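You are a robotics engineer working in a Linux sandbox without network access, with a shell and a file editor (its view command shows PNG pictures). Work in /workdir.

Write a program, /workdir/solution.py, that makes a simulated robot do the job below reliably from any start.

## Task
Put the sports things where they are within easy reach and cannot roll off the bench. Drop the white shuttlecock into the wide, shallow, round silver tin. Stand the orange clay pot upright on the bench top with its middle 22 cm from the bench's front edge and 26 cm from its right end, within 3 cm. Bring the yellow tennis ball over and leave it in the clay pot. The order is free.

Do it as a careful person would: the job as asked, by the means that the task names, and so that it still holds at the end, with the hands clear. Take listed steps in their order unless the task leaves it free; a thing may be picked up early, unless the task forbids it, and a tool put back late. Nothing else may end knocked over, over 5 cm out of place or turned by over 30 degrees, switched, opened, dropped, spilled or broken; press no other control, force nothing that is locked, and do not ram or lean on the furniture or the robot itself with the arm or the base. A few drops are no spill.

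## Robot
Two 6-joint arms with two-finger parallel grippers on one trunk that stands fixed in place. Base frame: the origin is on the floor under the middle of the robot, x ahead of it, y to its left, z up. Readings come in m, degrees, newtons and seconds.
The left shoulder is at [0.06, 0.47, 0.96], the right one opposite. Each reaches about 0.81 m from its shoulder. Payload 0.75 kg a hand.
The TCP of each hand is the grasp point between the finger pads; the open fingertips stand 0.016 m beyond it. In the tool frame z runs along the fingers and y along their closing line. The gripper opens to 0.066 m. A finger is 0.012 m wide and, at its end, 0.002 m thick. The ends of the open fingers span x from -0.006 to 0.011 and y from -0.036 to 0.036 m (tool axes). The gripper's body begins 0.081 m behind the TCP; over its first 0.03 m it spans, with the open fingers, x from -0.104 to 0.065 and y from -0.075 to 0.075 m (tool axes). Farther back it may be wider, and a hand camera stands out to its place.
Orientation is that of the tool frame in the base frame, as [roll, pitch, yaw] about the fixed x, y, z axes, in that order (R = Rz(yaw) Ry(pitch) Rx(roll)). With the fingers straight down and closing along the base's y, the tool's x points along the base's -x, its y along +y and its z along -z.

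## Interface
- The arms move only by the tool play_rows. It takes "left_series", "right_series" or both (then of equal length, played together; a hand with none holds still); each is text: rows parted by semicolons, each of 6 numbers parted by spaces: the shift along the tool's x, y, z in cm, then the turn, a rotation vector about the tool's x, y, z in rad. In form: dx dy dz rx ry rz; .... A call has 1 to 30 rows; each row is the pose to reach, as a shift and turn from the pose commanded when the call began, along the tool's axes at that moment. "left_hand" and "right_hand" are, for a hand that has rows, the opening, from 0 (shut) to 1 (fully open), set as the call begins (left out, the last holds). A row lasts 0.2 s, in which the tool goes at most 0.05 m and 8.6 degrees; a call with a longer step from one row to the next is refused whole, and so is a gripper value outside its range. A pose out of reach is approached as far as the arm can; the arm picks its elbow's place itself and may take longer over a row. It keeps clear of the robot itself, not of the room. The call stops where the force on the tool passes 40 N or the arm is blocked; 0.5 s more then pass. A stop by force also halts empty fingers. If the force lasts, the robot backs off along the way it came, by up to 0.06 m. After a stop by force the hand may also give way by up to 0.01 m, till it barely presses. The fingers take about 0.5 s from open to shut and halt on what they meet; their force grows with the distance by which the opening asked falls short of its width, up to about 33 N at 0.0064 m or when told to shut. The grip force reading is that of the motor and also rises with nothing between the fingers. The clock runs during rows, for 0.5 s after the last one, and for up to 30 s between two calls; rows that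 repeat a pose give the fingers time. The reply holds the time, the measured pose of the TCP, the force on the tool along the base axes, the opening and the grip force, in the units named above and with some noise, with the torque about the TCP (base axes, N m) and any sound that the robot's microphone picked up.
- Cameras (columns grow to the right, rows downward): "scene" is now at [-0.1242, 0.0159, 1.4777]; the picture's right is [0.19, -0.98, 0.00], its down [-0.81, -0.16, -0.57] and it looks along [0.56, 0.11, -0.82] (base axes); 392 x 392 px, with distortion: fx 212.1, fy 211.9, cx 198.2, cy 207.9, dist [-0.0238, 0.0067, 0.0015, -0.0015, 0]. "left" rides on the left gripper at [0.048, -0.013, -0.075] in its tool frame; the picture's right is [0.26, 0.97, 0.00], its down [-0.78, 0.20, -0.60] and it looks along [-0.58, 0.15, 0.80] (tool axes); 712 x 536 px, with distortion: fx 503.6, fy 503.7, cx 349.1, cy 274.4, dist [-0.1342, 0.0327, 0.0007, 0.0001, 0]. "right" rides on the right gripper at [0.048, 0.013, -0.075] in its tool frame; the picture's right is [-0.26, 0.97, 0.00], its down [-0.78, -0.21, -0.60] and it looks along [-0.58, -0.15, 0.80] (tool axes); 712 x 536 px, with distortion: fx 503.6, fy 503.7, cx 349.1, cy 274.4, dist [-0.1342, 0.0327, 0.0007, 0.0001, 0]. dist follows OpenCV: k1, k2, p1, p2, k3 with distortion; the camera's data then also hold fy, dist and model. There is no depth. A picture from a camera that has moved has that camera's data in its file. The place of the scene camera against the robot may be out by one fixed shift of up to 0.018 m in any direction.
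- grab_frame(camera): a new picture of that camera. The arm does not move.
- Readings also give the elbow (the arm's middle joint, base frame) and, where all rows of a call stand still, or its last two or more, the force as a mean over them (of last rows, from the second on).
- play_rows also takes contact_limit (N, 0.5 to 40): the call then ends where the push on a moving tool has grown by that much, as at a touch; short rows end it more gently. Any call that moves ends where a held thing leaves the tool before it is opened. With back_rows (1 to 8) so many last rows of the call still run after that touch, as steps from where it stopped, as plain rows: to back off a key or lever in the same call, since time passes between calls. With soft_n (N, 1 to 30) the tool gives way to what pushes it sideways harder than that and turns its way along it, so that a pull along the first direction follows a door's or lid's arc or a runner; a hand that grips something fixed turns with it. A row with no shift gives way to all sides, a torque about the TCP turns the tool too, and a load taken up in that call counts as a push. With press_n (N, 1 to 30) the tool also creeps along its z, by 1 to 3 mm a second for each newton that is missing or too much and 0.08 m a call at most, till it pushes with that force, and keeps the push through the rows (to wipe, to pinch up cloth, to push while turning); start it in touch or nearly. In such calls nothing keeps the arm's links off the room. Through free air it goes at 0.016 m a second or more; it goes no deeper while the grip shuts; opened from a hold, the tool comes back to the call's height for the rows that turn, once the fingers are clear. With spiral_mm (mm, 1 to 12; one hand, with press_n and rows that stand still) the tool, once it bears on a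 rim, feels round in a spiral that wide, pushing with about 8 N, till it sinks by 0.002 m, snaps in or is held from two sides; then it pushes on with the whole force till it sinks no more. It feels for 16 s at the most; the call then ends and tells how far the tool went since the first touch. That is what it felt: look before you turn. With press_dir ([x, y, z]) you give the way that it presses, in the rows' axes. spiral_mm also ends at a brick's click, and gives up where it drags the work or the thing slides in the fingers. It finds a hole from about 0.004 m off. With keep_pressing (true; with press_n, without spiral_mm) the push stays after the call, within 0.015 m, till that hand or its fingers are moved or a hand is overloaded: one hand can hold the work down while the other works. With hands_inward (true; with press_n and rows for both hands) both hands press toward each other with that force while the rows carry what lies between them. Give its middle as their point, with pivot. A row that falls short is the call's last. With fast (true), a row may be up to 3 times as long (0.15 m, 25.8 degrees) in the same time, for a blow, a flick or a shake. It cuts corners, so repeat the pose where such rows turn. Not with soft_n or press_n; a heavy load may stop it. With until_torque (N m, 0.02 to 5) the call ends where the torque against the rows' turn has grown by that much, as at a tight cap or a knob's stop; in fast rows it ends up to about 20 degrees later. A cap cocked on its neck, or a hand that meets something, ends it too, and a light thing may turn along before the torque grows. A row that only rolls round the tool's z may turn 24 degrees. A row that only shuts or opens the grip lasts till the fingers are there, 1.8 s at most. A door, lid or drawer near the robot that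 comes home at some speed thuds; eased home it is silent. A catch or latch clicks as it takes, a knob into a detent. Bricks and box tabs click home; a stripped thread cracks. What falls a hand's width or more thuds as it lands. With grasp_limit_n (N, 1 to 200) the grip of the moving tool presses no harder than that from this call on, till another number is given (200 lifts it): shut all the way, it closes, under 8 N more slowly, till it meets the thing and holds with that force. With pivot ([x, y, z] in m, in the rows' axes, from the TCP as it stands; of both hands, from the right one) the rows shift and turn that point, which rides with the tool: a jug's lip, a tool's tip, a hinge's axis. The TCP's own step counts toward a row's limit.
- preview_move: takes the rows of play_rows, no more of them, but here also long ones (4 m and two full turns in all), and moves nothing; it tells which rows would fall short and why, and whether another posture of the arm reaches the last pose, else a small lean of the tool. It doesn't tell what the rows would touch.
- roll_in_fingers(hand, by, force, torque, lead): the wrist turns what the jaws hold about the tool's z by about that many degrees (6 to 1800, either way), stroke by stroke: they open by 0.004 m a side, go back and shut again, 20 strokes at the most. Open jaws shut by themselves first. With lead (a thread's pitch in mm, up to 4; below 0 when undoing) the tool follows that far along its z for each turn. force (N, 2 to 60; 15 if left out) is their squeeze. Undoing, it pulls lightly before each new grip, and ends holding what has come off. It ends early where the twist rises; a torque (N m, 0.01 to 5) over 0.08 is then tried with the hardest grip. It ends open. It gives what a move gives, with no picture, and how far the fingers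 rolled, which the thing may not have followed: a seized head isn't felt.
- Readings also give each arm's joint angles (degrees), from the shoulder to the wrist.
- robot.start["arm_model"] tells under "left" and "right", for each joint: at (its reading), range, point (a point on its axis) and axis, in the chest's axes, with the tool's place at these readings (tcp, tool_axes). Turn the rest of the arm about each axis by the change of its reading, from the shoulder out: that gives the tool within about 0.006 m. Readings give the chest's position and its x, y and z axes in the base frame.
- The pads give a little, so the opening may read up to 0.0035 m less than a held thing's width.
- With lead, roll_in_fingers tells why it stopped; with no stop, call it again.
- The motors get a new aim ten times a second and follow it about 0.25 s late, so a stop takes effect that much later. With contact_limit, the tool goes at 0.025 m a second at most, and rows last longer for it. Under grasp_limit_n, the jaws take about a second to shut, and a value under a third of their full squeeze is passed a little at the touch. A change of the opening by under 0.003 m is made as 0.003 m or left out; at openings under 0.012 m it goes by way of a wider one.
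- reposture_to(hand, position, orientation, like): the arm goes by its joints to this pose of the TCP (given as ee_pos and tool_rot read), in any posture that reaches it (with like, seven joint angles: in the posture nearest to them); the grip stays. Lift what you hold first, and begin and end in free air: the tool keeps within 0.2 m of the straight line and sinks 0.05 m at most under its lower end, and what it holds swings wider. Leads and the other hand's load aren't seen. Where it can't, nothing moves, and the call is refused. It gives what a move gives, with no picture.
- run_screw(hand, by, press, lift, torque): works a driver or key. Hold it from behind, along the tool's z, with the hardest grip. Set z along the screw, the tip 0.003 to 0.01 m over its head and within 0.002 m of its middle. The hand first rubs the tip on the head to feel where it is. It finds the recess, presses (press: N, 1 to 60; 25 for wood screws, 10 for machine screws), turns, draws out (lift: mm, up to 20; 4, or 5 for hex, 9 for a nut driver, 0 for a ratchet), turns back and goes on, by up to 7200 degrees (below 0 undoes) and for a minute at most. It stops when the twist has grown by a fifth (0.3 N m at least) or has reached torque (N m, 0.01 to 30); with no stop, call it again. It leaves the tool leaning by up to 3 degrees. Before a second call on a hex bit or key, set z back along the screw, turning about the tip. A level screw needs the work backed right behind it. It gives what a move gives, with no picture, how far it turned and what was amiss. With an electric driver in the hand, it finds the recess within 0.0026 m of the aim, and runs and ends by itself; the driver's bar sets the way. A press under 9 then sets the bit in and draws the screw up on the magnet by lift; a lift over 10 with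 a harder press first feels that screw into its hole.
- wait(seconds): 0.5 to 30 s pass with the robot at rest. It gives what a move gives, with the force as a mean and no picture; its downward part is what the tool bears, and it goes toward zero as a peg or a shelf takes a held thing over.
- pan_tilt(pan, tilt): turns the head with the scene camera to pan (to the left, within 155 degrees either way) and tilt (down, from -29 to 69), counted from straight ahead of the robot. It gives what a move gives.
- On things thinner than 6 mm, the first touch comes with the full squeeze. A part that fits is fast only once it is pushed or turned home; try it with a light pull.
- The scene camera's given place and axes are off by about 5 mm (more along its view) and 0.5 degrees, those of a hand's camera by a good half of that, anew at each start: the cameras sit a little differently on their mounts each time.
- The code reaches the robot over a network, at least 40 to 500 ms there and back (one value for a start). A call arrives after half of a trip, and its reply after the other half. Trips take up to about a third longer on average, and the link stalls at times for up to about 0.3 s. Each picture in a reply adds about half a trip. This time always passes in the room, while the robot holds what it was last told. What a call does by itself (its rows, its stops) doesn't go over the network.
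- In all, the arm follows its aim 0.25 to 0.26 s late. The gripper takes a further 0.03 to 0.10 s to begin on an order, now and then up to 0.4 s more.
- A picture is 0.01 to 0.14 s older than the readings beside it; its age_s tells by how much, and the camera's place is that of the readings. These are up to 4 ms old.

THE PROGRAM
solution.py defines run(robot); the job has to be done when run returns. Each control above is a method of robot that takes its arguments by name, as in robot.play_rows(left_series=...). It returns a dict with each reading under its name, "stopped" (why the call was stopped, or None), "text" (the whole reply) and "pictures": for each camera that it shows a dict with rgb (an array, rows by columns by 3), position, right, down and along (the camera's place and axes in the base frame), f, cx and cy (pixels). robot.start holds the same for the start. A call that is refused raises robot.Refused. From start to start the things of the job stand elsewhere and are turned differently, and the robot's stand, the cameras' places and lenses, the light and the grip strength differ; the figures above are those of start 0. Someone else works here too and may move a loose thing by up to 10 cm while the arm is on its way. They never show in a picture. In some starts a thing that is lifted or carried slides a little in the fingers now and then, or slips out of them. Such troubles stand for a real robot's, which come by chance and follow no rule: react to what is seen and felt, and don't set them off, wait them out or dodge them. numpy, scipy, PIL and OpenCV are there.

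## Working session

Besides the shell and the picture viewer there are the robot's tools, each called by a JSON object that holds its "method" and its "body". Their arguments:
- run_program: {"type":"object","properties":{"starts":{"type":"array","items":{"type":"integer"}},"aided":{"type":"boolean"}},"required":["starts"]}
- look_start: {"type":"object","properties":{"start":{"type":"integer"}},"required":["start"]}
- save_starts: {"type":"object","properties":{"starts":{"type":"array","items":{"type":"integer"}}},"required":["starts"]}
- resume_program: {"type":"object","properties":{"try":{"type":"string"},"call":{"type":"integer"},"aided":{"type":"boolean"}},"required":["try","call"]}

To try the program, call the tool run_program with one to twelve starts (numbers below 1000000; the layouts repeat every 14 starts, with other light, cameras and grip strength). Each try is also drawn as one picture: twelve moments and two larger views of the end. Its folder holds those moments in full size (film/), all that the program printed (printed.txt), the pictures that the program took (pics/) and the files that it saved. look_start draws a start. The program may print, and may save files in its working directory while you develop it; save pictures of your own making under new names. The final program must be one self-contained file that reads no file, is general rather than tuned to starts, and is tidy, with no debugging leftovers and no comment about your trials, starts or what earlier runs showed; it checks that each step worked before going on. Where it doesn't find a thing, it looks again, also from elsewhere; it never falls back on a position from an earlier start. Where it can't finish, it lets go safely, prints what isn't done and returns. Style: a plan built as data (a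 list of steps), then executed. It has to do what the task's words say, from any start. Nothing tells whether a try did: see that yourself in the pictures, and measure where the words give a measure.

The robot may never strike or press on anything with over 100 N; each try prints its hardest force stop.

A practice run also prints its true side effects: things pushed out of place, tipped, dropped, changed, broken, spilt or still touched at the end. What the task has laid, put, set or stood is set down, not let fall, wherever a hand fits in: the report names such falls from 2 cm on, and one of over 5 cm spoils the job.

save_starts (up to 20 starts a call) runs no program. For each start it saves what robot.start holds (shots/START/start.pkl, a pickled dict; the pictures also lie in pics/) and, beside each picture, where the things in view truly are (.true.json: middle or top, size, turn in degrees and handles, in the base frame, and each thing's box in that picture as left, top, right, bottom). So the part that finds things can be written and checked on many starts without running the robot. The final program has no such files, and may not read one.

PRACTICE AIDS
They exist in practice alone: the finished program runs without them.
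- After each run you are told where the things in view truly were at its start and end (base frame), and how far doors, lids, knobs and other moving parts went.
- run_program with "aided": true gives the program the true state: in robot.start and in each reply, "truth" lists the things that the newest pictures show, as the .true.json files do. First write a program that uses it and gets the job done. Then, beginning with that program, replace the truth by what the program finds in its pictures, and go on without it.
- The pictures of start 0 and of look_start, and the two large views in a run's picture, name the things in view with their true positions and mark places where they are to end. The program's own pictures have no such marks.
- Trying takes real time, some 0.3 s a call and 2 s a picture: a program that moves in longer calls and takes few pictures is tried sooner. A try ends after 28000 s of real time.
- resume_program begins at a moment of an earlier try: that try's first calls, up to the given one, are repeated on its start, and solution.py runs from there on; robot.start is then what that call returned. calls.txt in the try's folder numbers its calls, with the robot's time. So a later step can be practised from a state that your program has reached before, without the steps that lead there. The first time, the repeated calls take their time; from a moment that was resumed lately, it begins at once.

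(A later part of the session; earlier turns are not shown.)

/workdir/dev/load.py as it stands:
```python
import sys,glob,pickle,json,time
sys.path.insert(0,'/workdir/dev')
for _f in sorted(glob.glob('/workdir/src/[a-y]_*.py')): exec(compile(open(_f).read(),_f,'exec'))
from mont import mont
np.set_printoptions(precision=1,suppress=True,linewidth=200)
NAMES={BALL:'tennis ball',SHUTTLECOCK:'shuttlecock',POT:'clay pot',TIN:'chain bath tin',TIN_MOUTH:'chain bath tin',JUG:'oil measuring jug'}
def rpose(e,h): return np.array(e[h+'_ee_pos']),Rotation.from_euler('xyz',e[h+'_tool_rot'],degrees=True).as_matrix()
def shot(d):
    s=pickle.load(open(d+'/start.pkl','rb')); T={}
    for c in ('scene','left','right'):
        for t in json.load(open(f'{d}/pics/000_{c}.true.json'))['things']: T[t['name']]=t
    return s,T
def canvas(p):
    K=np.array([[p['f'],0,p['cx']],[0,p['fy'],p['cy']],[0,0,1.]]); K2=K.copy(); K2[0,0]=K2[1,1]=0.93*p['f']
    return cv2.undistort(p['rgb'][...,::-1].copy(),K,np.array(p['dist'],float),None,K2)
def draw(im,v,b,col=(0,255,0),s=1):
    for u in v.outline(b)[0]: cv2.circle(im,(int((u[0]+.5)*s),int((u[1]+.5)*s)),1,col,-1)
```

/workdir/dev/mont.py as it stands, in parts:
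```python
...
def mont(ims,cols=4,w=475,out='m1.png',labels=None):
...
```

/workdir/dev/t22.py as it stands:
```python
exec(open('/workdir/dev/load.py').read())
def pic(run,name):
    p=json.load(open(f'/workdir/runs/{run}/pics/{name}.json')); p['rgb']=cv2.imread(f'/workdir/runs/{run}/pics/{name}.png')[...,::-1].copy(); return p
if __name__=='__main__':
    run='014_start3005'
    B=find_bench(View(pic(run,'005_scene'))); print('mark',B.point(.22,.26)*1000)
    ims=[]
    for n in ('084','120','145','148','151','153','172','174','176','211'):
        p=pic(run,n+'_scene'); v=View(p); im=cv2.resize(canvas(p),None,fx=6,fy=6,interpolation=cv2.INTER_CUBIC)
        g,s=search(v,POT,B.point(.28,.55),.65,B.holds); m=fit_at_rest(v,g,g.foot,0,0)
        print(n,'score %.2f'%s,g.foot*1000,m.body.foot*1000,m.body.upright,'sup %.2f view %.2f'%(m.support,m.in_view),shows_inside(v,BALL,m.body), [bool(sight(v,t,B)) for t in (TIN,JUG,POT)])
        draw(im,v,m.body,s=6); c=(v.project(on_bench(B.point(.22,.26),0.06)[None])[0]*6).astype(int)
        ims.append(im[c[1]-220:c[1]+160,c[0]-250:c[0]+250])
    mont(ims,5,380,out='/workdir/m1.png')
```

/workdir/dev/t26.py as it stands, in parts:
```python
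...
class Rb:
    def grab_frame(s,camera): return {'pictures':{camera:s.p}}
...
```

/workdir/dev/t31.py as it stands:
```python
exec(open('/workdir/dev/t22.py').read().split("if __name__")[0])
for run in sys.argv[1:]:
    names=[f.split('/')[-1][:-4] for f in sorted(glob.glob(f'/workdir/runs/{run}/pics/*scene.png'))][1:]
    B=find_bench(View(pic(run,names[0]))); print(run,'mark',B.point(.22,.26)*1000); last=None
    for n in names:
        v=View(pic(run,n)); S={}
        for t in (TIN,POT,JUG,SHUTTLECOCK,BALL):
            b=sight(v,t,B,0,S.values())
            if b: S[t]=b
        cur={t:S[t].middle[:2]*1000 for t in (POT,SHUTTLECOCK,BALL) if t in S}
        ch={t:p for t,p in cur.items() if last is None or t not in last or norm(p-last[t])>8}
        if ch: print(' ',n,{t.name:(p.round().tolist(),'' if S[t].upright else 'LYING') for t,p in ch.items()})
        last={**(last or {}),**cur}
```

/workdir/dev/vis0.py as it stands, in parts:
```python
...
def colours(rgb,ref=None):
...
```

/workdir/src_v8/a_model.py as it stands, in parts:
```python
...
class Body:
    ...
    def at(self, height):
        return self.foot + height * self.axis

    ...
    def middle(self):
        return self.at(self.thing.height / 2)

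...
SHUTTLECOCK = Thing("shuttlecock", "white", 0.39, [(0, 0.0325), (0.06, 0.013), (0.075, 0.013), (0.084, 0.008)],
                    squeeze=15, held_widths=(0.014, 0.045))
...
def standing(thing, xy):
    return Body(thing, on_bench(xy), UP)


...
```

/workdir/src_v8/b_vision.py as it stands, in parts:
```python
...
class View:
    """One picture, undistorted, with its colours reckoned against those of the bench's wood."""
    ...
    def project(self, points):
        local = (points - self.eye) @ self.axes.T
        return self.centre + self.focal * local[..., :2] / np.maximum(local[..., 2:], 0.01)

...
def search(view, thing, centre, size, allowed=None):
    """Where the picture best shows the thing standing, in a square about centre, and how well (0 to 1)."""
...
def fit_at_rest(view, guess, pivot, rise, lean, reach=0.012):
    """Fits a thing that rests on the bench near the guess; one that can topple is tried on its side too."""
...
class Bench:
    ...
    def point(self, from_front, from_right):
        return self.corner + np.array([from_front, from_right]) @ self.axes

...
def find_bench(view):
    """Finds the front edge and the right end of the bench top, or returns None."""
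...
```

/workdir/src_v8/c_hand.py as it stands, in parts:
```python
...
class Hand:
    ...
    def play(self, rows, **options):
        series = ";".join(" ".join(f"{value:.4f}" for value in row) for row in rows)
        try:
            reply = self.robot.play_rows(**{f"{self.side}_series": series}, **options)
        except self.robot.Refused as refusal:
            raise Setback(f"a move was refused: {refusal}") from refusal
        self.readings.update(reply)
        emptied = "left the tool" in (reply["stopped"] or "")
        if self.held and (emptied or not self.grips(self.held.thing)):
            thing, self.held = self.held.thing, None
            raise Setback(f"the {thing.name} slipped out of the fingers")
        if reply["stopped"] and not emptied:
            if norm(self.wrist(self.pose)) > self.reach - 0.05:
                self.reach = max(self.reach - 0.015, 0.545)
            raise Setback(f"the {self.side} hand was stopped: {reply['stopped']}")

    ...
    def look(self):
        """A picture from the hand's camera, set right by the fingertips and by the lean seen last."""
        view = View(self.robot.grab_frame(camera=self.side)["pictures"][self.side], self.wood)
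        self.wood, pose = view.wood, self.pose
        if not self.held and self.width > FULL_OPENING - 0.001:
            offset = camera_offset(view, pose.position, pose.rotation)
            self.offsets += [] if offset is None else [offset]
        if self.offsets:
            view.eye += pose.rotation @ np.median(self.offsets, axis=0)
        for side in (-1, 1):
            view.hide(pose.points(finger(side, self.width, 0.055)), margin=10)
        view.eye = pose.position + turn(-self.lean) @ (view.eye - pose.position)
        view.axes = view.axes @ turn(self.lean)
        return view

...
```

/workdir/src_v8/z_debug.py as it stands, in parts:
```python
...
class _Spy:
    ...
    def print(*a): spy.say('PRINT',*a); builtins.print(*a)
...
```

{"method": "run_program", "body": {"starts": [7000,7001,7002,7003,7004,7005,7006,7007,7008,7009,7010,7011]}}

```text
start 7000: the program ran to its end; ended at 213 s after 121 calls; force stops 0; side effects: none; picture: runs/030_start7000/film.png
truly, at the start (base frame, m): shuttlecock middle [0.287, 0.352, 0.902], turned -88.0 degrees; chain bath tin middle [0.461, 0.232, 0.89], turned -81.0 degrees; clay pot middle [0.567, -0.125, 0.907], turned -60.0 degrees; parts bench top top [0.43, 0.4, 0.86], turned -90.0 degrees; tennis ball middle [0.374, 0.1, 0.893], turned 85.0 degrees; oil measuring jug middle [0.54, 0.062, 0.925], turned -90.0 degrees; angles drawer middle [0.416, 0.03, 0.723], slid to 0.0 (shut 0.0, open 0.408)
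truly, at the end (base frame, m): shuttlecock middle [0.465, 0.231, 0.906], turned -94.0 degrees; chain bath tin middle [0.461, 0.232, 0.89], turned -80.0 degrees; clay pot middle [0.416, -0.037, 0.907], turned -53.0 degrees; parts bench top top [0.43, 0.4, 0.86], turned -90.0 degrees; tennis ball middle [0.415, -0.037, 0.898], turned 103.0 degrees; wax tin middle [0.29, 0.54, 0.873], turned -90.0 degrees; wax pad middle [0.288, 0.675, 0.874]; empty soda can middle [0.31, 0.75, 0.921], turned -90.0 degrees; drill press chuck guard middle [0.395, -0.757, 1.208], turned to 0.0 degrees (shut 0.0, open 100.0); shop rag middle [0.47, 0.401, 0.861], its own corners [[0.339, 0.435, 0.861], [0.34, 0.433, 0.863], [0.575, 0.48, 0.863], [0.575, 0.482, 0.861]], 52% lying open; drill press chuck middle [0.46, -0.75, 1.135], turned to 0.0 degrees (shut 0.0, open 360.0)
truly, parts that move: angles drawer slides from 0 (shut) to 408 (open) mm: 0 at the start, 0 to 0 on the way, 0 at the end; knobs drawer slides from 0 (shut) to 408 (open) mm: 0 at the start, 0 to 0 on the way, 0 at the end; M12 x 16 drawer slides from 0 (shut) to 115 (open) mm: 0 at the start, 0 to 0 on the way, 0 at the end; 32 mm bearing drawer slides from 0 (shut) to 115 (open) mm: 0 at the start, 0 to 0 on the way, 0 at the end; M10 x 16 drawer slides from 0 (shut) to 115 (open) mm: 0 at the start, 0 to 0 on the way, 0 at the end; M12 x 20 drawer slides from 0 (shut) to 115 (open) mm: 0 at the start, 0 to 0 on the way, 0 at the end; M10 x 20 drawer slides from 0 (shut) to 115 (open) mm: 0 at the start, 0 to 0 on the way, 0 at the end; M16 washer drawer slides from 0 (shut) to 115 (open) mm: 0 at the start, 0 to 0 on the way, 0 at the end
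All done.

start 7001: the program ran to its end; ended at 199 s after 130 calls; force stops 0; side effects: none; picture: runs/030_start7001/film.png
truly, at the start (base frame, m): shuttlecock middle [0.303, 0.165, 0.902], turned -111.0 degrees; chain bath tin middle [0.523, 0.162, 0.89], turned 124.0 degrees; clay pot middle [0.56, -0.148, 0.907], turned 0.0 degrees; parts bench top top [0.43, 0.35, 0.86], turned -90.0 degrees; tennis ball middle [0.303, -0.002, 0.893], turned -6.0 degrees; oil measuring jug middle [0.523, -0.02, 0.925], turned -90.0 degrees; shop rag middle [0.47, 0.351, 0.861], its own corners [[0.339, 0.385, 0.861], [0.34, 0.383, 0.863], [0.575, 0.43, 0.863], [0.575, 0.432, 0.861]], 52% lying open; wax tin middle [0.29, 0.49, 0.873], turned -90.0 degrees
truly, at the end (base frame, m): shuttlecock middle [0.532, 0.159, 0.906], turned -95.0 degrees; chain bath tin middle [0.523, 0.162, 0.89], turned 124.0 degrees; clay pot middle [0.402, -0.088, 0.907], turned 25.0 degrees; parts bench top top [0.43, 0.35, 0.86], turned -90.0 degrees; tennis ball middle [0.404, -0.088, 0.898], turned 39.0 degrees; empty soda can middle [0.31, 0.7, 0.921], turned -90.0 degrees; wax tin middle [0.29, 0.49, 0.873], turned -90.0 degrees; wax pad middle [0.288, 0.625, 0.874]; shop rag middle [0.47, 0.351, 0.861], its own corners [[0.339, 0.385, 0.861], [0.34, 0.383, 0.863], [0.575, 0.43, 0.863], [0.575, 0.432, 0.861]], 52% lying open
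truly, parts that move: angles drawer slides from 0 (shut) to 408 (open) mm: 0 at the start, 0 to 0 on the way, 0 at the end; M12 x 16 drawer slides from 0 (shut) to 115 (open) mm: 0 at the start, 0 to 0 on the way, 0 at the end; M12 x 20 drawer slides from 0 (shut) to 115 (open) mm: 0 at the start, 0 to 0 on the way, 0 at the end; M10 x 16 drawer slides from 0 (shut) to 115 (open) mm: 0 at the start, 0 to 0 on the way, 0 at the end; M10 x 20 drawer slides from 0 (shut) to 115 (open) mm: 0 at the start, 0 to 0 on the way, 0 at the end; M12 x 25 drawer slides from 0 (shut) to 115 (open) mm: 0 at the start, 0 to 0 on the way, 0 at the end; M10 x 25 drawer slides from 0 (shut) to 115 (open) mm: 0 at the start, 0 to 0 on the way, 0 at the end; M8 x 16 drawer slides from 0 (shut) to 115 (open) mm: 0 at the start, 0 to 0 on the way, 0 at the end
Setback: the clay pot is not where the hand came to take it
All done.

start 7002: the program ran to its end; ended at 207 s after 131 calls; force stops 0; side effects: none; picture: runs/030_start7002/film.png
truly, at the start (base frame, m): shuttlecock middle [0.421, 0.158, 0.902], turned -71.0 degrees; chain bath tin middle [0.549, 0.13, 0.89], turned 88.0 degrees; clay pot middle [0.553, -0.257, 0.907], turned 172.0 degrees; parts bench top top [0.43, 0.3, 0.86], turned -90.0 degrees; tennis ball middle [0.341, 0.056, 0.893], turned -94.0 degrees; oil measuring jug middle [0.54, -0.049, 0.925], turned -90.0 degrees; shop rag middle [0.47, 0.301, 0.861], its own corners [[0.339, 0.335, 0.861], [0.34, 0.333, 0.863], [0.575, 0.38, 0.863], [0.575, 0.382, 0.861]], 52% lying open; angles drawer middle [0.416, -0.07, 0.723], slid to 0.0 (shut 0.0, open 0.408)
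truly, at the end (base frame, m): shuttlecock middle [0.549, 0.134, 0.906], turned -65.0 degrees; chain bath tin middle [0.549, 0.13, 0.89], turned 88.0 degrees; clay pot middle [0.416, -0.139, 0.907], turned -177.0 degrees; parts bench top top [0.43, 0.3, 0.86], turned -90.0 degrees; tennis ball middle [0.415, -0.138, 0.898], turned -115.0 degrees; empty soda can middle [0.31, 0.65, 0.921], turned -90.0 degrees; wax pad middle [0.288, 0.575, 0.874]; wax tin middle [0.29, 0.44, 0.873], turned -90.0 degrees; empty soda can middle [0.31, 0.75, 0.921], turned -90.0 degrees
truly, parts that move: angles drawer slides from 0 (shut) to 408 (open) mm: 0 at the start, 0 to 0 on the way, 0 at the end; knobs drawer slides from 0 (shut) to 408 (open) mm: 0 at the start, 0 to 0 on the way, 0 at the end; M12 x 16 drawer slides from 0 (shut) to 115 (open) mm: 0 at the start, 0 to 0 on the way, 0 at the end; 32 mm bearing drawer slides from 0 (shut) to 115 (open) mm: 0 at the start, 0 to 0 on the way, 0 at the end; M10 x 16 drawer slides from 0 (shut) to 115 (open) mm: 0 at the start, 0 to 0 on the way, 0 at the end; M12 x 20 drawer slides from 0 (shut) to 115 (open) mm: 0 at the start, 0 to 0 on the way, 0 at the end; M10 x 20 drawer slides from 0 (shut) to 115 (open) mm: 0 at the start, 0 to 0 on the way, 0 at the end; M8 x 16 drawer slides from 0 (shut) to 115 (open) mm: 0 at the start, 0 to 0 on the way, 0 at the end
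Setback: the clay pot is not where the hand came to take it
All done.

start 7003: the program ran to its end; ended at 501 s after 227 calls; force stops 0; side effects: none; picture: runs/030_start7003/film.png
truly, at the start (base frame, m): shuttlecock middle [0.317, 0.15, 0.902], turned 18.0 degrees; chain bath tin middle [0.537, 0.112, 0.89], turned -119.0 degrees; clay pot middle [0.491, -0.316, 0.907], turned -93.0 degrees; parts bench top top [0.43, 0.3, 0.86], turned -90.0 degrees; tennis ball middle [0.374, 0.007, 0.893], turned 20.0 degrees; wax tin middle [0.29, 0.44, 0.873], turned -90.0 degrees; empty soda can middle [0.31, 0.65, 0.921], turned -90.0 degrees; wax pad middle [0.288, 0.575, 0.874]; shop rag middle [0.47, 0.301, 0.861], its own corners [[0.339, 0.335, 0.861], [0.34, 0.333, 0.863], [0.575, 0.38, 0.863], [0.575, 0.382, 0.861]], 52% lying open; steel mending plate middle [0.6, 0.5, 0.863], turned -90.0 degrees; oil measuring jug middle [0.54, -0.042, 0.925], turned -90.0 degrees; parts scale tare button middle [0.444, 0.725, 0.879], slid to -0.0 (shut 0.0, open 0.002); M12 washer drawer middle [0.77, 0.497, 1.151], slid to 0.0 (shut 0.0, open 0.115); 26 mm bearing drawer middle [0.77, 0.497, 1.083], slid to 0.0 (shut 0.0, open 0.115); M14 washer drawer middle [0.77, 0.403, 1.151], slid to 0.0 (shut 0.0, open 0.115); 28 mm bearing drawer middle [0.77, 0.403, 1.083], slid to 0.0 (shut 0.0, open 0.115)
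truly, at the end (base frame, m): shuttlecock middle [0.317, 0.15, 0.902], turned 18.0 degrees; chain bath tin middle [0.537, 0.112, 0.89], turned -119.0 degrees; clay pot middle [0.416, -0.132, 0.907], turned -77.0 degrees; parts bench top top [0.43, 0.3, 0.86], turned -90.0 degrees; tennis ball middle [0.417, -0.134, 0.898], turned -12.0 degrees; empty soda can middle [0.31, 0.65, 0.921], turned -90.0 degrees; wax pad middle [0.288, 0.575, 0.874]; wax tin middle [0.29, 0.44, 0.873], turned -90.0 degrees; empty soda can middle [0.31, 0.75, 0.921], turned -90.0 degrees; parts scale tare button middle [0.444, 0.725, 0.879], slid to -0.0 (shut 0.0, open 0.002); shop rag middle [0.47, 0.301, 0.861], its own corners [[0.339, 0.335, 0.861], [0.34, 0.333, 0.863], [0.575, 0.38, 0.863], [0.575, 0.382, 0.861]], 52% lying open
truly, parts that move: parts scale tare button slides from 0 (shut) to 2 (open) mm: -0 at the start, -0 to -0 on the way, -0 at the end; M12 washer drawer slides from 0 (shut) to 115 (open) mm: 0 at the start, 0 to 0 on the way, 0 at the end; 26 mm bearing drawer slides from 0 (shut) to 115 (open) mm: 0 at the start, 0 to 0 on the way, 0 at the end; M14 washer drawer slides from 0 (shut) to 115 (open) mm: 0 at the start, 0 to 0 on the way, 0 at the end; 28 mm bearing drawer slides from 0 (shut) to 115 (open) mm: 0 at the start, 0 to 0 on the way, 0 at the end; angles drawer slides from 0 (shut) to 408 (open) mm: 0 at the start, 0 to 0 on the way, 0 at the end; M10 x 40 drawer slides from 0 (shut) to 115 (open) mm: 0 at the start, 0 to 0 on the way, 0 at the end; M8 x 40 drawer slides from 0 (shut) to 115 (open) mm: 0 at the start, 0 to 0 on the way, 0 at the end
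Setback: the shuttlecock is nowhere to be seen
Setback: the shuttlecock is nowhere to be seen
Setback: the shuttlecock is nowhere to be seen
Setback: the shuttlecock is nowhere to be seen
Setback: the shuttlecock is nowhere to be seen
Setback: the shuttlecock is nowhere to be seen
Setback: the shuttlecock is nowhere to be seen
Not done: shuttlecock into the tin

start 7004: the program ran to its end; ended at 242 s after 134 calls; force stops 0; side effects: none; picture: runs/030_start7004/film.png
truly, at the start (base frame, m): shuttlecock middle [0.377, 0.187, 0.902], turned 55.0 degrees; chain bath tin middle [0.519, 0.241, 0.89], turned 175.0 degrees; clay pot middle [0.533, -0.141, 0.907], turned -77.0 degrees; parts bench top top [0.43, 0.4, 0.86], turned -90.0 degrees; tennis ball middle [0.348, 0.079, 0.893], turned 89.0 degrees; oil measuring jug middle [0.57, 0.03, 0.925], turned -90.0 degrees; shop rag middle [0.47, 0.401, 0.861], its own corners [[0.339, 0.435, 0.861], [0.34, 0.433, 0.863], [0.575, 0.48, 0.863], [0.575, 0.482, 0.861]], 52% lying open; angles drawer middle [0.416, 0.03, 0.723], slid to 0.0 (shut 0.0, open 0.408)
truly, at the end (base frame, m): shuttlecock middle [0.522, 0.242, 0.906], turned 84.0 degrees; chain bath tin middle [0.519, 0.241, 0.89], turned 175.0 degrees; clay pot middle [0.416, -0.039, 0.907], turned -69.0 degrees; parts bench top top [0.43, 0.4, 0.86], turned -90.0 degrees; tennis ball middle [0.415, -0.04, 0.898], turned 104.0 degrees; wax tin middle [0.29, 0.54, 0.873], turned -90.0 degrees; wax pad middle [0.288, 0.675, 0.874]; empty soda can middle [0.31, 0.75, 0.921], turned -90.0 degrees; empty soda can middle [0.31, 0.85, 0.921], turned -90.0 degrees; drill press chuck guard middle [0.395, -0.757, 1.208],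 turned to 0.0 degrees (shut 0.0, open 100.0); shop rag middle [0.47, 0.401, 0.861], its own corners [[0.339, 0.435, 0.861], [0.34, 0.433, 0.863], [0.575, 0.48, 0.863], [0.575, 0.482, 0.861]], 52% lying open; drill press chuck middle [0.46, -0.75, 1.135], turned to 0.0 degrees (shut 0.0, open 360.0)
truly, parts that move: angles drawer slides from 0 (shut) to 408 (open) mm: 0 at the start, 0 to 0 on the way, 0 at the end; drill press chuck guard turns from 0 (shut) to 100 (open) degrees: 0 at the start, 0 to 0 on the way, 0 at the end; drill press chuck turns from 0 (shut) to 360 (open) degrees: 0 at the start, 0 to 0 on the way, 0 at the end; drill press quill slides from 0 (shut) to 80 (open) mm: -0 at the start, -0 to -0 on the way, -0 at the end; M12 x 20 drawer slides from 0 (shut) to 115 (open) mm: 0 at the start, 0 to 0 on the way, 0 at the end; M12 x 16 drawer slides from 0 (shut) to 115 (open) mm: 0 at the start, 0 to 0 on the way, 0 at the end; M10 x 20 drawer slides from 0 (shut) to 115 (open) mm: 0 at the start, 0 to 0 on the way, 0 at the end; M12 x 25 drawer slides from 0 (shut) to 115 (open) mm: 0 at the start, 0 to 0 on the way, 0 at the end
Setback: the shuttlecock is not where the hand came to take it
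All done.

start 7005: the program ran to its end; ended at 228 s after 123 calls; force stops 0; side effects: none; picture: runs/030_start7005/film.png
truly, at the start (base frame, m): shuttlecock middle [0.385, 0.114, 0.902], turned 49.0 degrees; chain bath tin middle [0.52, 0.127, 0.89], turned -90.0 degrees; clay pot middle [0.599, -0.262, 0.907], turned -78.0 degrees; parts bench top top [0.43, 0.3, 0.86], turned -90.0 degrees; tennis ball middle [0.39, 0.002, 0.893], turned -24.0 degrees; wax tin middle [0.29, 0.44, 0.873], turned -90.0 degrees; empty soda can middle [0.31, 0.65, 0.921], turned -90.0 degrees; wax pad middle [0.288, 0.575, 0.874]; shop rag middle [0.47, 0.301, 0.861], its own corners [[0.339, 0.335, 0.861], [0.34, 0.333, 0.863], [0.575, 0.38, 0.863], [0.575, 0.382, 0.861]], 52% lying open; steel mending plate middle [0.6, 0.5, 0.863], turned -90.0 degrees; oil measuring jug middle [0.54, -0.033, 0.925], turned -90.0 degrees; parts scale tare button middle [0.444, 0.725, 0.879], slid to -0.0 (shut 0.0, open 0.002); M12 washer drawer middle [0.77, 0.498, 1.151], slid to 0.0 (shut 0.0, open 0.115); 26 mm bearing drawer middle [0.77, 0.498, 1.083], slid to 0.0 (shut 0.0, open 0.115); M14 washer drawer middle [0.77, 0.404, 1.151], slid to 0.0 (shut 0.0, open 0.115); 28 mm bearing drawer middle [0.77, 0.404, 1.083], slid to 0.0 (shut 0.0, open 0.115)
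truly, at the end (base frame, m): shuttlecock middle [0.521, 0.126, 0.906], turned 62.0 degrees; chain bath tin middle [0.52, 0.127, 0.89], turned -90.0 degrees; clay pot middle [0.411, -0.136, 0.907], turned -56.0 degrees; parts bench top top [0.43, 0.3, 0.86], turned -90.0 degrees; tennis ball middle [0.41, -0.138, 0.898], turned 18.0 degrees; empty soda can middle [0.31, 0.65, 0.921], turned -90.0 degrees; wax pad middle [0.288, 0.575, 0.874]; wax tin middle [0.29, 0.44, 0.873], turned -90.0 degrees; empty soda can middle [0.31, 0.75, 0.921], turned -90.0 degrees
truly, parts that move: parts scale tare button slides from 0 (shut) to 2 (open) mm: -0 at the start, -0 to -0 on the way, -0 at the end; M12 washer drawer slides from 0 (shut) to 115 (open) mm: 0 at the start, 0 to 0 on the way, 0 at the end; 26 mm bearing drawer slides from 0 (shut) to 115 (open) mm: 0 at the start, 0 to 0 on the way, 0 at the end; M14 washer drawer slides from 0 (shut) to 115 (open) mm: 0 at the start, 0 to 0 on the way, 0 at the end; 28 mm bearing drawer slides from 0 (shut) to 115 (open) mm: 0 at the start, 0 to 0 on the way, 0 at the end; angles drawer slides from 0 (shut) to 408 (open) mm: 0 at the start, 0 to 0 on the way, 0 at the end; M12 x 16 drawer slides from 0 (shut) to 115 (open) mm: 0 at the start, 0 to 0 on the way, 0 at the end; M12 x 20 drawer slides from 0 (shut) to 115 (open) mm: 0 at the start, 0 to 0 on the way, 0 at the end
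All done.

start 7006: the program ran to its end; ended at 227 s after 151 calls; force stops 1, the hardest at 40 N; side effects: none; picture: runs/030_start7006/film.png
truly, at the start (base frame, m): shuttlecock middle [0.32, 0.081, 0.902], turned 114.0 degrees; chain bath tin middle [0.547, 0.177, 0.89], turned -179.0 degrees; clay pot middle [0.459, -0.175, 0.907], turned -126.0 degrees; parts bench top top [0.43, 0.35, 0.86], turned -90.0 degrees; tennis ball middle [0.44, 0.029, 0.893], turned -85.0 degrees; oil measuring jug middle [0.54, 0.016, 0.925], turned -90.0 degrees; shop rag middle [0.47, 0.351, 0.861], its own corners [[0.339, 0.385, 0.861], [0.34, 0.383, 0.863], [0.575, 0.43, 0.863], [0.575, 0.432, 0.861]], 52% lying open
truly, at the end (base frame, m): shuttlecock middle [0.551, 0.174, 0.906], turned 141.0 degrees; chain bath tin middle [0.547, 0.177, 0.89], turned -179.0 degrees; clay pot middle [0.412, -0.094, 0.907], turned -110.0 degrees; parts bench top top [0.43, 0.35, 0.86], turned -90.0 degrees; tennis ball middle [0.411, -0.095, 0.898], turned -35.0 degrees; empty soda can middle [0.31, 0.7, 0.921], turned -90.0 degrees; wax tin middle [0.29, 0.49, 0.873], turned -90.0 degrees; wax pad middle [0.288, 0.625, 0.874]; shop rag middle [0.47, 0.351, 0.861], its own corners [[0.339, 0.385, 0.861], [0.34, 0.383, 0.863], [0.575, 0.43, 0.863], [0.575, 0.432, 0.861]], 52% lying open
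truly, parts that move: drill press chuck guard turns from 0 (shut) to 100 (open) degrees: 0 at the start, 0 to 0 on the way, 0 at the end; angles drawer slides from 0 (shut) to 408 (open) mm: 0 at the start, 0 to 0 on the way, 0 at the end; M12 x 20 drawer slides from 0 (shut) to 115 (open) mm: 0 at the start, 0 to 0 on the way, 0 at the end; M12 x 25 drawer slides from 0 (shut) to 115 (open) mm: 0 at the start, 0 to 0 on the way, 0 at the end; M12 x 16 drawer slides from 0 (shut) to 115 (open) mm: 0 at the start, 0 to 0 on the way, 0 at the end; M10 x 20 drawer slides from 0 (shut) to 115 (open) mm: 0 at the start, 0 to 0 on the way, 0 at the end; M10 x 25 drawer slides from 0 (shut) to 115 (open) mm: 0 at the start, 0 to 0 on the way, 0 at the end; M10 x 16 drawer slides from 0 (shut) to 115 (open) mm: 0 at the start, 0 to 0 on the way, 0 at the end
Setback: the right hand was stopped: stopped in row 4 (right hand): the force on the tool passed its limit at 40 N (the readings are from after the stop); the commanded pose is now the measured one
All done.

start 7007: the program ran to its end; ended at 206 s after 114 calls; force stops 0; side effects: none; picture: runs/030_start7007/film.png
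truly, at the start (base frame, m): shuttlecock middle [0.34, 0.142, 0.902], turned -101.0 degrees; chain bath tin middle [0.505, 0.12, 0.89], turned 29.0 degrees; clay pot middle [0.519, -0.211, 0.907], turned -81.0 degrees; parts bench top top [0.43, 0.3, 0.86], turned -90.0 degrees; tennis ball middle [0.355, -0.022, 0.893], turned -1.0 degrees; oil measuring jug middle [0.54, -0.049, 0.925], turned -90.0 degrees; shop rag middle [0.47, 0.301, 0.861], its own corners [[0.339, 0.335, 0.861], [0.34, 0.333, 0.863], [0.575, 0.38, 0.863], [0.575, 0.382, 0.861]], 52% lying open; angles drawer middle [0.416, -0.07, 0.723], slid to 0.0 (shut 0.0, open 0.408); wax tin middle [0.29, 0.44, 0.873], turned -90.0 degrees
truly, at the end (base frame, m): shuttlecock middle [0.511, 0.123, 0.906], turned -88.0 degrees; chain bath tin middle [0.505, 0.12, 0.89], turned 29.0 degrees; clay pot middle [0.407, -0.146, 0.907], turned -63.0 degrees; parts bench top top [0.43, 0.3, 0.86], turned -90.0 degrees; tennis ball middle [0.406, -0.145, 0.898], turned -30.0 degrees; empty soda can middle [0.31, 0.65, 0.921], turned -90.0 degrees; wax pad middle [0.288, 0.575, 0.874]; empty soda can middle [0.31, 0.75, 0.921], turned -90.0 degrees; wax tin middle [0.29, 0.44, 0.873], turned -90.0 degrees
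truly, parts that move: angles drawer slides from 0 (shut) to 408 (open) mm: 0 at the start, 0 to 0 on the way, 0 at the end; M12 x 16 drawer slides from 0 (shut) to 115 (open) mm: 0 at the start, 0 to 0 on the way, 0 at the end; M12 x 20 drawer slides from 0 (shut) to 115 (open) mm: 0 at the start, 0 to 0 on the way, 0 at the end; M10 x 16 drawer slides from 0 (shut) to 115 (open) mm: 0 at the start, 0 to 0 on the way, 0 at the end; M10 x 20 drawer slides from 0 (shut) to 115 (open) mm: 0 at the start, 0 to 0 on the way, 0 at the end; M12 x 25 drawer slides from 0 (shut) to 115 (open) mm: 0 at the start, 0 to 0 on the way, 0 at the end; 32 mm bearing drawer slides from 0 (shut) to 115 (open) mm: 0 at the start, 0 to 0 on the way, 0 at the end; M10 x 25 drawer slides from 0 (shut) to 115 (open) mm: 0 at the start, 0 to 0 on the way, 0 at the end
All done.

start 7008: the program ran to its end; ended at 202 s after 116 calls; force stops 0; side effects: none; picture: runs/030_start7008/film.png
truly, at the start (base frame, m): shuttlecock middle [0.26, 0.186, 0.902], turned 55.0 degrees; chain bath tin middle [0.543, 0.17, 0.89], turned 96.0 degrees; clay pot middle [0.46, -0.238, 0.907], turned 91.0 degrees; parts bench top top [0.43, 0.35, 0.86], turned -90.0 degrees; tennis ball middle [0.411, 0.147, 0.893], turned 85.0 degrees; oil measuring jug middle [0.519, -0.02, 0.925], turned -90.0 degrees; shop rag middle [0.47, 0.351, 0.861], its own corners [[0.339, 0.385, 0.861], [0.34, 0.383, 0.863], [0.575, 0.43, 0.863], [0.575, 0.432, 0.861]], 52% lying open
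truly, at the end (base frame, m): shuttlecock middle [0.549, 0.169, 0.906], turned 77.0 degrees; chain bath tin middle [0.543, 0.17, 0.89], turned 96.0 degrees; clay pot middle [0.409, -0.091, 0.907], turned 106.0 degrees; parts bench top top [0.43, 0.35, 0.86], turned -90.0 degrees; tennis ball middle [0.408, -0.091, 0.898], turned 73.0 degrees; empty soda can middle [0.31, 0.7, 0.921], turned -90.0 degrees; wax pad middle [0.288, 0.625, 0.874]; wax tin middle [0.29, 0.49, 0.873], turned -90.0 degrees; shop rag middle [0.47, 0.351, 0.861], its own corners [[0.339, 0.385, 0.861], [0.34, 0.383, 0.863], [0.575, 0.43, 0.863], [0.575, 0.432, 0.861]], 52% lying open
truly, parts that move: angles drawer slides from 0 (shut) to 408 (open) mm: 0 at the start, 0 to 0 on the way, 0 at the end; M12 x 16 drawer slides from 0 (shut) to 115 (open) mm: 0 at the start, 0 to 0 on the way, 0 at the end; M12 x 20 drawer slides from 0 (shut) to 115 (open) mm: 0 at the start, 0 to 0 on the way, 0 at the end; M10 x 16 drawer slides from 0 (shut) to 115 (open) mm: 0 at the start, 0 to 0 on the way, 0 at the end; M10 x 20 drawer slides from 0 (shut) to 115 (open) mm: 0 at the start, 0 to 0 on the way, 0 at the end; 32 mm bearing drawer slides from 0 (shut) to 115 (open) mm: 0 at the start, 0 to 0 on the way, 0 at the end; M12 x 25 drawer slides from 0 (shut) to 115 (open) mm: 0 at the start, 0 to 0 on the way, 0 at the end; M8 x 16 drawer slides from 0 (shut) to 115 (open) mm: 0 at the start, 0 to 0 on the way, 0 at the end
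All done.

start 7009: the program ran to its end; ended at 197 s after 118 calls; force stops 0; side effects: none; picture: runs/030_start7009/film.png
truly, at the start (base frame, m): shuttlecock middle [0.417, 0.211, 0.902], turned 47.0 degrees; chain bath tin middle [0.555, 0.165, 0.89], turned -3.0 degrees; clay pot middle [0.615, -0.215, 0.907], turned -49.0 degrees; parts bench top top [0.43, 0.35, 0.86], turned -90.0 degrees; tennis ball middle [0.395, 0.102, 0.893], turned 1.0 degrees; oil measuring jug middle [0.54, 0.003, 0.925], turned -90.0 degrees; shop rag middle [0.47, 0.351, 0.861], its own corners [[0.339, 0.385, 0.861], [0.34, 0.383, 0.863], [0.575, 0.43, 0.863], [0.575, 0.432, 0.861]], 52% lying open; angles drawer middle [0.416, -0.02, 0.723], slid to 0.0 (shut 0.0, open 0.408)
truly, at the end (base frame, m): shuttlecock middle [0.555, 0.167, 0.906], turned 50.0 degrees; chain bath tin middle [0.555, 0.165, 0.89], turned -3.0 degrees; clay pot middle [0.406, -0.091, 0.907], turned -30.0 degrees; parts bench top top [0.43, 0.35, 0.86], turned -90.0 degrees; tennis ball middle [0.405, -0.092, 0.898], turned -19.0 degrees; empty soda can middle [0.31, 0.7, 0.921], turned -90.0 degrees; wax pad middle [0.288, 0.625, 0.874]; wax tin middle [0.29, 0.49, 0.873], turned -90.0 degrees; shop rag middle [0.47, 0.351, 0.861], its own corners [[0.339, 0.385, 0.861], [0.34, 0.383, 0.863], [0.575, 0.43, 0.863], [0.575, 0.432, 0.861]], 52% lying open
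truly, parts that move: angles drawer slides from 0 (shut) to 408 (open) mm: 0 at the start, 0 to 0 on the way, 0 at the end; drill press chuck guard turns from 0 (shut) to 100 (open) degrees: 0 at the start, 0 to 0 on the way, 0 at the end; knobs drawer slides from 0 (shut) to 408 (open) mm: 0 at the start, 0 to 0 on the way, 0 at the end; M12 x 16 drawer slides from 0 (shut) to 115 (open) mm: 0 at the start, 0 to 0 on the way, 0 at the end; 32 mm bearing drawer slides from 0 (shut) to 115 (open) mm: 0 at the start, 0 to 0 on the way, 0 at the end; M10 x 16 drawer slides from 0 (shut) to 115 (open) mm: 0 at the start, 0 to 0 on the way, 0 at the end; M12 x 20 drawer slides from 0 (shut) to 115 (open) mm: 0 at the start, 0 to 0 on the way, 0 at the end; M10 x 20 drawer slides from 0 (shut) to 115 (open) mm: 0 at the start, 0 to 0 on the way, 0 at the end
All done.

start 7010: the program ran to its end; ended at 213 s after 129 calls; force stops 0; side effects: none; picture: runs/030_start7010/film.png
truly, at the start (base frame, m): shuttlecock middle [0.296, 0.258, 0.902], turned -150.0 degrees; chain bath tin middle [0.549, 0.19, 0.89], turned -90.0 degrees; clay pot middle [0.618, -0.191, 0.907], turned 166.0 degrees; parts bench top top [0.43, 0.4, 0.86], turned -90.0 degrees; tennis ball middle [0.358, 0.117, 0.893], turned 141.0 degrees; oil measuring jug middle [0.569, 0.03, 0.925], turned -90.0 degrees; shop rag middle [0.47, 0.401, 0.861], its own corners [[0.339, 0.435, 0.861], [0.34, 0.433, 0.863], [0.575, 0.48, 0.863], [0.575, 0.482, 0.861]], 52% lying open
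truly, at the end (base frame, m): shuttlecock middle [0.558, 0.189, 0.906], turned -137.0 degrees; chain bath tin middle [0.549, 0.19, 0.89], turned -90.0 degrees; clay pot middle [0.408, -0.036, 0.907], turned -179.0 degrees; parts bench top top [0.43, 0.4, 0.86], turned -90.0 degrees; tennis ball middle [0.407, -0.037, 0.898], turned 154.0 degrees; wax tin middle [0.29, 0.54, 0.873], turned -90.0 degrees; wax pad middle [0.288, 0.675, 0.874]; empty soda can middle [0.31, 0.75, 0.921], turned -90.0 degrees; empty soda can middle [0.31, 0.85, 0.921], turned -90.0 degrees; drill press chuck guard middle [0.395, -0.757, 1.208], turned to 0.0 degrees (shut 0.0, open 100.0); shop rag middle [0.47, 0.401, 0.861], its own corners [[0.339, 0.435, 0.861], [0.34, 0.433, 0.863], [0.575, 0.48, 0.863], [0.575, 0.482, 0.861]], 52% lying open; drill press chuck middle [0.46, -0.75, 1.135], turned to 0.0 degrees (shut 0.0, open 360.0)
truly, parts that move: drill press chuck guard turns from 0 (shut) to 100 (open) degrees: 0 at the start, 0 to 0 on the way, 0 at the end; drill press chuck turns from 0 (shut) to 360 (open) degrees: 0 at the start, 0 to 0 on the way, 0 at the end; drill press quill slides from 0 (shut) to 80 (open) mm: -0 at the start, -0 to -0 on the way, -0 at the end; angles drawer slides from 0 (shut) to 408 (open) mm: 0 at the start, 0 to 0 on the way, 0 at the end; M12 x 16 drawer slides from 0 (shut) to 115 (open) mm: 0 at the start, 0 to 0 on the way, 0 at the end; M12 x 20 drawer slides from 0 (shut) to 115 (open) mm: 0 at the start, 0 to 0 on the way, 0 at the end; M10 x 16 drawer slides from 0 (shut) to 115 (open) mm: 0 at the start, 0 to 0 on the way, 0 at the end; M10 x 20 drawer slides from 0 (shut) to 115 (open) mm: 0 at the start, 0 to 0 on the way, 0 at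 the end
All done.

start 7011: the program ran to its end; ended at 187 s after 122 calls; force stops 0; side effects: none; picture: runs/030_start7011/film.png
truly, at the start (base frame, m): shuttlecock middle [0.393, 0.105, 0.902], turned 149.0 degrees; chain bath tin middle [0.52, 0.116, 0.89], turned -90.0 degrees; clay pot middle [0.617, -0.253, 0.907], turned -50.0 degrees; parts bench top top [0.43, 0.3, 0.86], turned -90.0 degrees; tennis ball middle [0.422, -0.007, 0.893], turned -91.0 degrees; oil measuring jug middle [0.54, -0.044, 0.925], turned -90.0 degrees; shop rag middle [0.47, 0.301, 0.861], its own corners [[0.339, 0.335, 0.861], [0.34, 0.333, 0.863], [0.575, 0.38, 0.863], [0.575, 0.382, 0.861]], 52% lying open; wax tin middle [0.29, 0.44, 0.873], turned -90.0 degrees; angles drawer middle [0.416, -0.07, 0.723], slid to 0.0 (shut 0.0, open 0.408)
truly, at the end (base frame, m): shuttlecock middle [0.522, 0.116, 0.906], turned 157.0 degrees; chain bath tin middle [0.52, 0.116, 0.89], turned -90.0 degrees; clay pot middle [0.408, -0.151, 0.907], turned -50.0 degrees; parts bench top top [0.43, 0.3, 0.86], turned -90.0 degrees; tennis ball middle [0.408, -0.15, 0.898], turned -98.0 degrees; empty soda can middle [0.31, 0.65, 0.921], turned -90.0 degrees; wax pad middle [0.288, 0.575, 0.874]; wax tin middle [0.29, 0.44, 0.873], turned -90.0 degrees; empty soda can middle [0.31, 0.75, 0.921], turned -90.0 degrees
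truly, parts that move: angles drawer slides from 0 (shut) to 408 (open) mm: 0 at the start, 0 to 0 on the way, 0 at the end; M12 x 16 drawer slides from 0 (shut) to 115 (open) mm: 0 at the start, 0 to 0 on the way, 0 at the end; M12 x 20 drawer slides from 0 (shut) to 115 (open) mm: 0 at the start, 0 to 0 on the way, 0 at the end; M10 x 16 drawer slides from 0 (shut) to 115 (open) mm: 0 at the start, 0 to 0 on the way, 0 at the end; M10 x 20 drawer slides from 0 (shut) to 115 (open) mm: 0 at the start, 0 to 0 on the way, 0 at the end; M12 x 25 drawer slides from 0 (shut) to 115 (open) mm: 0 at the start, 0 to 0 on the way, 0 at the end; M10 x 25 drawer slides from 0 (shut) to 115 (open) mm: 0 at the start, 0 to 0 on the way, 0 at the end; M8 x 20 drawer slides from 0 (shut) to 115 (open) mm: 0 at the start, 0 to 0 on the way, 0 at the end
Setback: the clay pot is not where the hand came to take it
All done.
```

```bash
cd /workdir && ls runs/030_start7003/pics | grep png | head -24 | tr '\n' ' '; cat > dev/t36.py <<'E'
exec(open('/workdir/dev/t22.py').read().split("if __name__")[0])
import os
np.set_printoptions(precision=2)
run='030_start7003'
names=sorted(os.path.basename(f)[:-4] for f in glob.glob(f'/workdir/runs/{run}/pics/*.png'))[3:9]
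B=find_bench(View(pic(run,names[0]))); ims=[]
T=standing(SHUTTLECOCK,(0.317,0.15))
for n in names:
    p=pic(run,n); v=View(p); g,s=search(v,SHUTTLECOCK,B.point(.28,.55),.65,B.holds); m=fit_at_rest(v,g,g.foot,0 if 'scene' in n else 0.015,0)
    g2,s2=search(v,SHUTTLECOCK,T.foot,.04); m2=fit_at_rest(v,g2,g2.foot,0 if 'scene' in n else 0.015,0)
    print(n,'wood',v.wood,'best',g.foot[:2],'%.2f'%s,'sup %.2f'%m.support,'| near truth',g2.foot[:2],'%.2f sup %.2f'%(s2,m2.support),m2.good)
    im=canvas(p); c=v.project(g2.middle[None])[0].astype(int); h=40 if 'scene' in n else 150
    pad=lambda a:cv2.copyMakeBorder(a,400,400,400,400,cv2.BORDER_CONSTANT)
    c=np.clip(c,-200,900)+400
    for a in (im,cv2.cvtColor((v.colours['white']*255).astype(np.uint8),cv2.COLOR_GRAY2BGR)):
        ims.append(cv2.resize(pad(a)[c[1]-h:c[1]+h,c[0]-h:c[0]+h],(360,360),interpolation=cv2.INTER_CUBIC))
    if 'scene' in n:
        u=v.project(np.array([g2.at(z) for z in (0.015,0.03,0.045,0.06)])).round().astype(int)
        for x,y in u:
            bgr=im[y,x].astype(float); r,gg,b=np.log(bgr[::-1]+4); t=np.array([r-gg,gg-b,gg])-v.wood
            print('    rgb',bgr[::-1],'pale %.2f hue %.2f light %.2f white %.2f'%(-t[0]-t[1],t[0]-t[1],t[2],v.colours['white'][y,x]))
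mont(ims,4,360,out='/workdir/m1.png')
E
python3 dev/t36.py
```

```text
000_left.png 000_right.png 000_scene.png 005_scene.png 007_scene.png 009_scene.png 012_right.png 016_left.png 020_left.png 024_scene.png 026_scene.png 028_scene.png 031_right.png 035_left.png 039_left.png 043_scene.png 045_scene.png 047_scene.png 050_right.png 054_left.png 058_left.png 061_scene.png 063_scene.png 065_scene.png 005_scene wood [0.47 0.57 4.97] best [0.32 0.15] 0.38 sup 1.00 | near truth [0.32 0.15] 0.37 sup 1.00 True
    rgb [255. 255. 248.] pale 1.02 hue 0.08 light 0.59 white 0.00
    rgb [255. 255. 246.] pale 1.01 hue 0.07 light 0.59 white 0.00
    rgb [255. 254. 229.] pale 0.94 hue 0.01 light 0.58 white 0.31
    rgb [255. 252. 192.] pale 0.77 hue -0.15 light 0.57 white 0.32
007_scene wood [0.46 0.57 5.03] best [ 0.65 -0.03] 0.25 sup 0.62 | near truth [0.32 0.15] 0.22 sup 1.00 True
    rgb [255. 255. 255.] pale 1.03 hue 0.11 light 0.53 white 0.00
    rgb [255. 255. 254.] pale 1.03 hue 0.11 light 0.53 white 0.00
    rgb [254. 252. 220.] pale 0.89 hue -0.02 light 0.52 white 0.19
    rgb [255. 255. 214.] pale 0.86 hue -0.06 light 0.53 white 0.43
009_scene wood [0.46 0.57 5.  ] best [0.32 0.15] 0.32 sup 1.00 | near truth [0.32 0.15] 0.31 sup 1.00 True
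    rgb [255. 255. 253.] pale 1.03 hue 0.11 light 0.55 white 0.00
    rgb [255. 254. 253.] pale 1.03 hue 0.11 light 0.55 white 0.00
    rgb [251. 242. 199.] pale 0.80 hue -0.04 light 0.50 white 0.63
    rgb [255. 253. 195.] pale 0.77 hue -0.13 light 0.54 white 0.49
012_right wood [0.35 0.5  4.97] best [0.29 0.26] 0.67 sup 1.00 | near truth [0.3  0.16] 0.42 sup 0.21 False
016_left wood [0.35 0.47 5.05] best [0.24 0.34] 0.21 sup 0.00 | near truth [0.33 0.11] 0.00 sup 0.10 False
020_left wood [0.37 0.51 4.8 ] best [0.25 0.44] 0.03 sup 0.00 | near truth [0.28 0.11] 0.00 sup 0.00 False
```

View /workdir/m1.png

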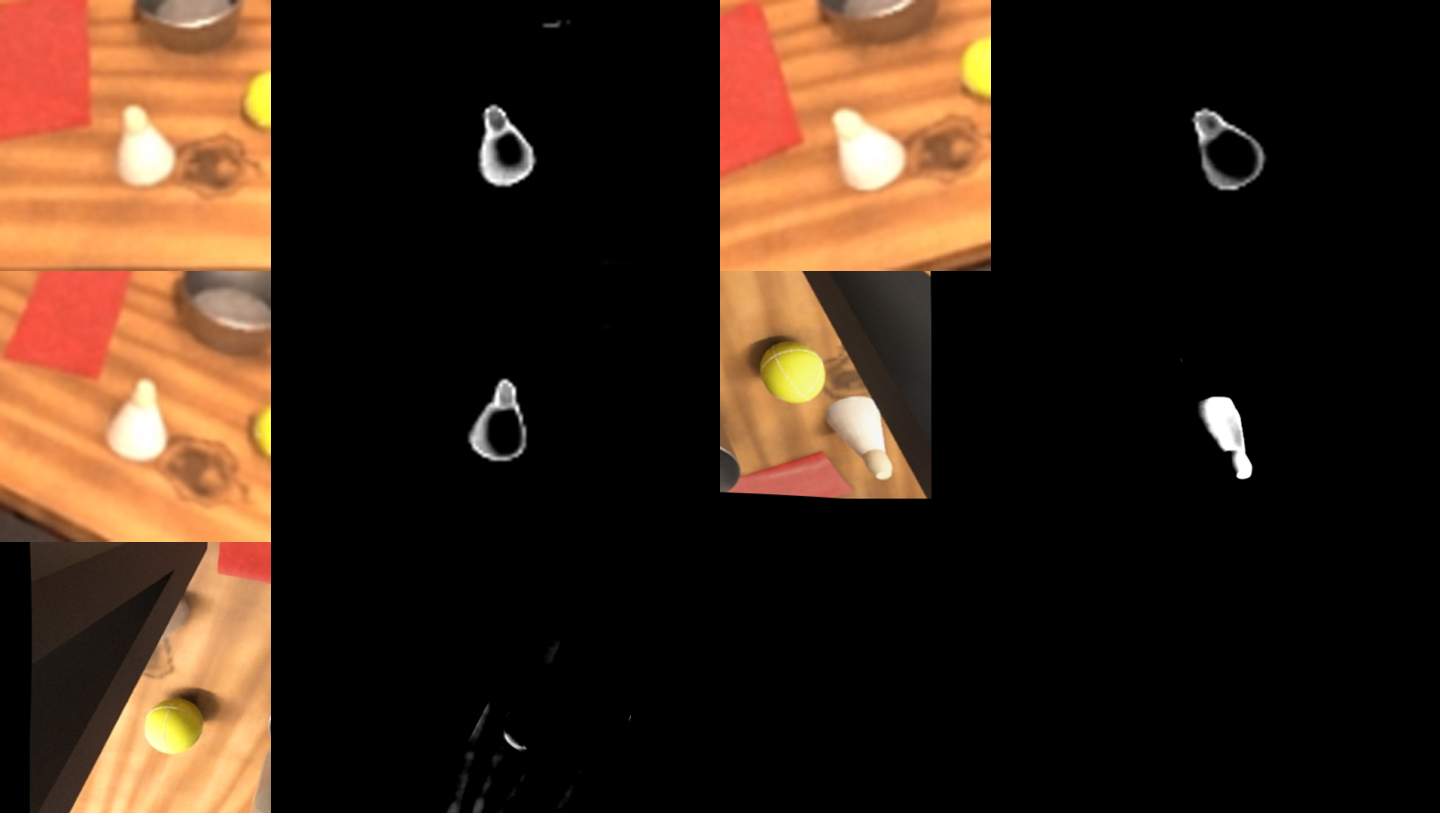

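```bash
cd /workdir && ls runs/030_start7006/pics | grep png | tr '\n' ' '; echo; cat runs/030_start7006/calls.txt | sed -n 36,151p | sed 's/play_rows/P/; s/grab_frame/G/' | tr '\n' ';'; echo; python3 dev/t31.py 030_start7006
```

```text
000_left.png 000_right.png 000_scene.png 005_scene.png 008_left.png 009_scene.png 011_left.png 012_scene.png 015_left.png 016_scene.png 022_left.png 031_scene.png 032_left.png 050_scene.png 052_right.png 053_scene.png 056_right.png 057_scene.png 060_right.png 061_scene.png 069_right.png 073_right.png 086_scene.png 089_right.png 090_scene.png 092_right.png 093_scene.png 095_right.png 096_scene.png 098_right.png 099_scene.png 101_right.png 102_scene.png 114_right.png 126_scene.png 128_right.png 129_scene.png 131_right.png 132_scene.png 134_right.png 135_scene.png 138_right.png 139_scene.png 142_right.png 143_scene.png 149_right.png 157_scene.png 159_right.png 161_right.png 173_scene.png 
36 56.5 s P;37 58.7 s P;38 60.5 s P;39 62.4 s P;40 66.9 s P;41 66.9 s G;42 71.6 s P;43 71.6 s G;44 72.4 s G;45 75.0 s P;46 75.9 s P;47 76.0 s G;48 76.4 s G;49 78.7 s P;50 79.9 s P;51 80.0 s G;52 80.3 s G;53 82.3 s P;54 84.4 s P;55 86.6 s P;56 88.0 s P;57 89.1 s P;58 90.3 s P;59 90.3 s G;60 92.2 s P;61 93.9 s P;62 94.0 s G;63 95.5 s P;64 96.8 s P;65 98.2 s P;66 101.0 s P;67 103.6 s P;68 105.1 s P;69 106.9 s P;70 108.9 s P;71 112.5 s P;72 112.6 s G;73 118.7 s P;74 118.8 s G;75 119.4 s G;76 123.0 s P;77 123.0 s G;78 123.6 s G;79 125.3 s P;80 125.3 s G;81 125.8 s G;82 127.7 s P;83 127.7 s G;84 128.3 s G;85 129.9 s P;86 129.9 s G;87 130.4 s G;88 132.1 s P;89 134.3 s P;90 136.5 s P;91 138.0 s P;92 139.8 s P;93 142.2 s P;94 143.4 s P;95 144.9 s P;96 146.1 s P;97 146.2 s G;98 147.8 s P;99 149.2 s P;100 150.3 s P;101 152.5 s P;102 155.1 s P;103 157.0 s P;104 158.8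 s P;105 160.6 s P;106 165.0 s P;107 165.0 s G;108 171.3 s P;109 171.4 s G;110 172.0 s G;111 175.0 s P;112 175.1 s G;113 175.6 s G;114 177.4 s P;115 177.4 s G;116 178.1 s G;117 180.0 s P;118 181.2 s P;119 181.2 s G;120 181.9 s G;121 183.3 s P;122 184.2 s P;123 184.3 s G;124 184.8 s G;125 186.5 s P;126 188.6 s P;127 190.8 s P;128 192.4 s P;129 193.7 s P;130 193.8 s G;131 195.8 s P;132 197.6 s P;133 199.6 s P;134 201.5 s P;135 202.5 s P;136 203.4 s P;137 203.5 s G;138 205.8 s P;139 205.8 s G;140 207.8 s P;141 207.8 s G;142 209.6 s P;143 210.9 s P;144 212.3 s P;145 214.9 s P;146 217.5 s P;147 219.2 s P;148 221.0 s P;149 222.8 s P;150 226.4 s P;151 226.5 s G;
030_start7006 mark [412.8 -86.4]
  005_scene {'clay pot': ([458.0, -173.0], ''), 'shuttlecock': ([321.0, 82.0], ''), 'tennis ball': ([442.0, 30.0], '')}
  031_scene {'shuttlecock': ([690.0, 228.0], 'LYING')}
  086_scene {'clay pot': ([417.0, -87.0], '')}
  126_scene {'tennis ball': ([396.0, 52.0], '')}
  157_scene {'tennis ball': ([542.0, -125.0], '')}
```

```bash
cd /workdir && cat > solution.py <<'E'
def run(robot):
    print("\n".join(l for l in robot.start["text"].splitlines() if l.startswith(("right", "stop"))))
    r = robot.grab_frame(camera="scene")
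    for t in r.get("truth") or []:
        if t["name"] in ("clay pot", "tennis ball", "oil measuring jug"):
            print({k: v for k, v in t.items() if k != "box"})
    robot.grab_frame(camera="right")
E
cp solution.py dev/probe.py
```

```text
(no output)
```

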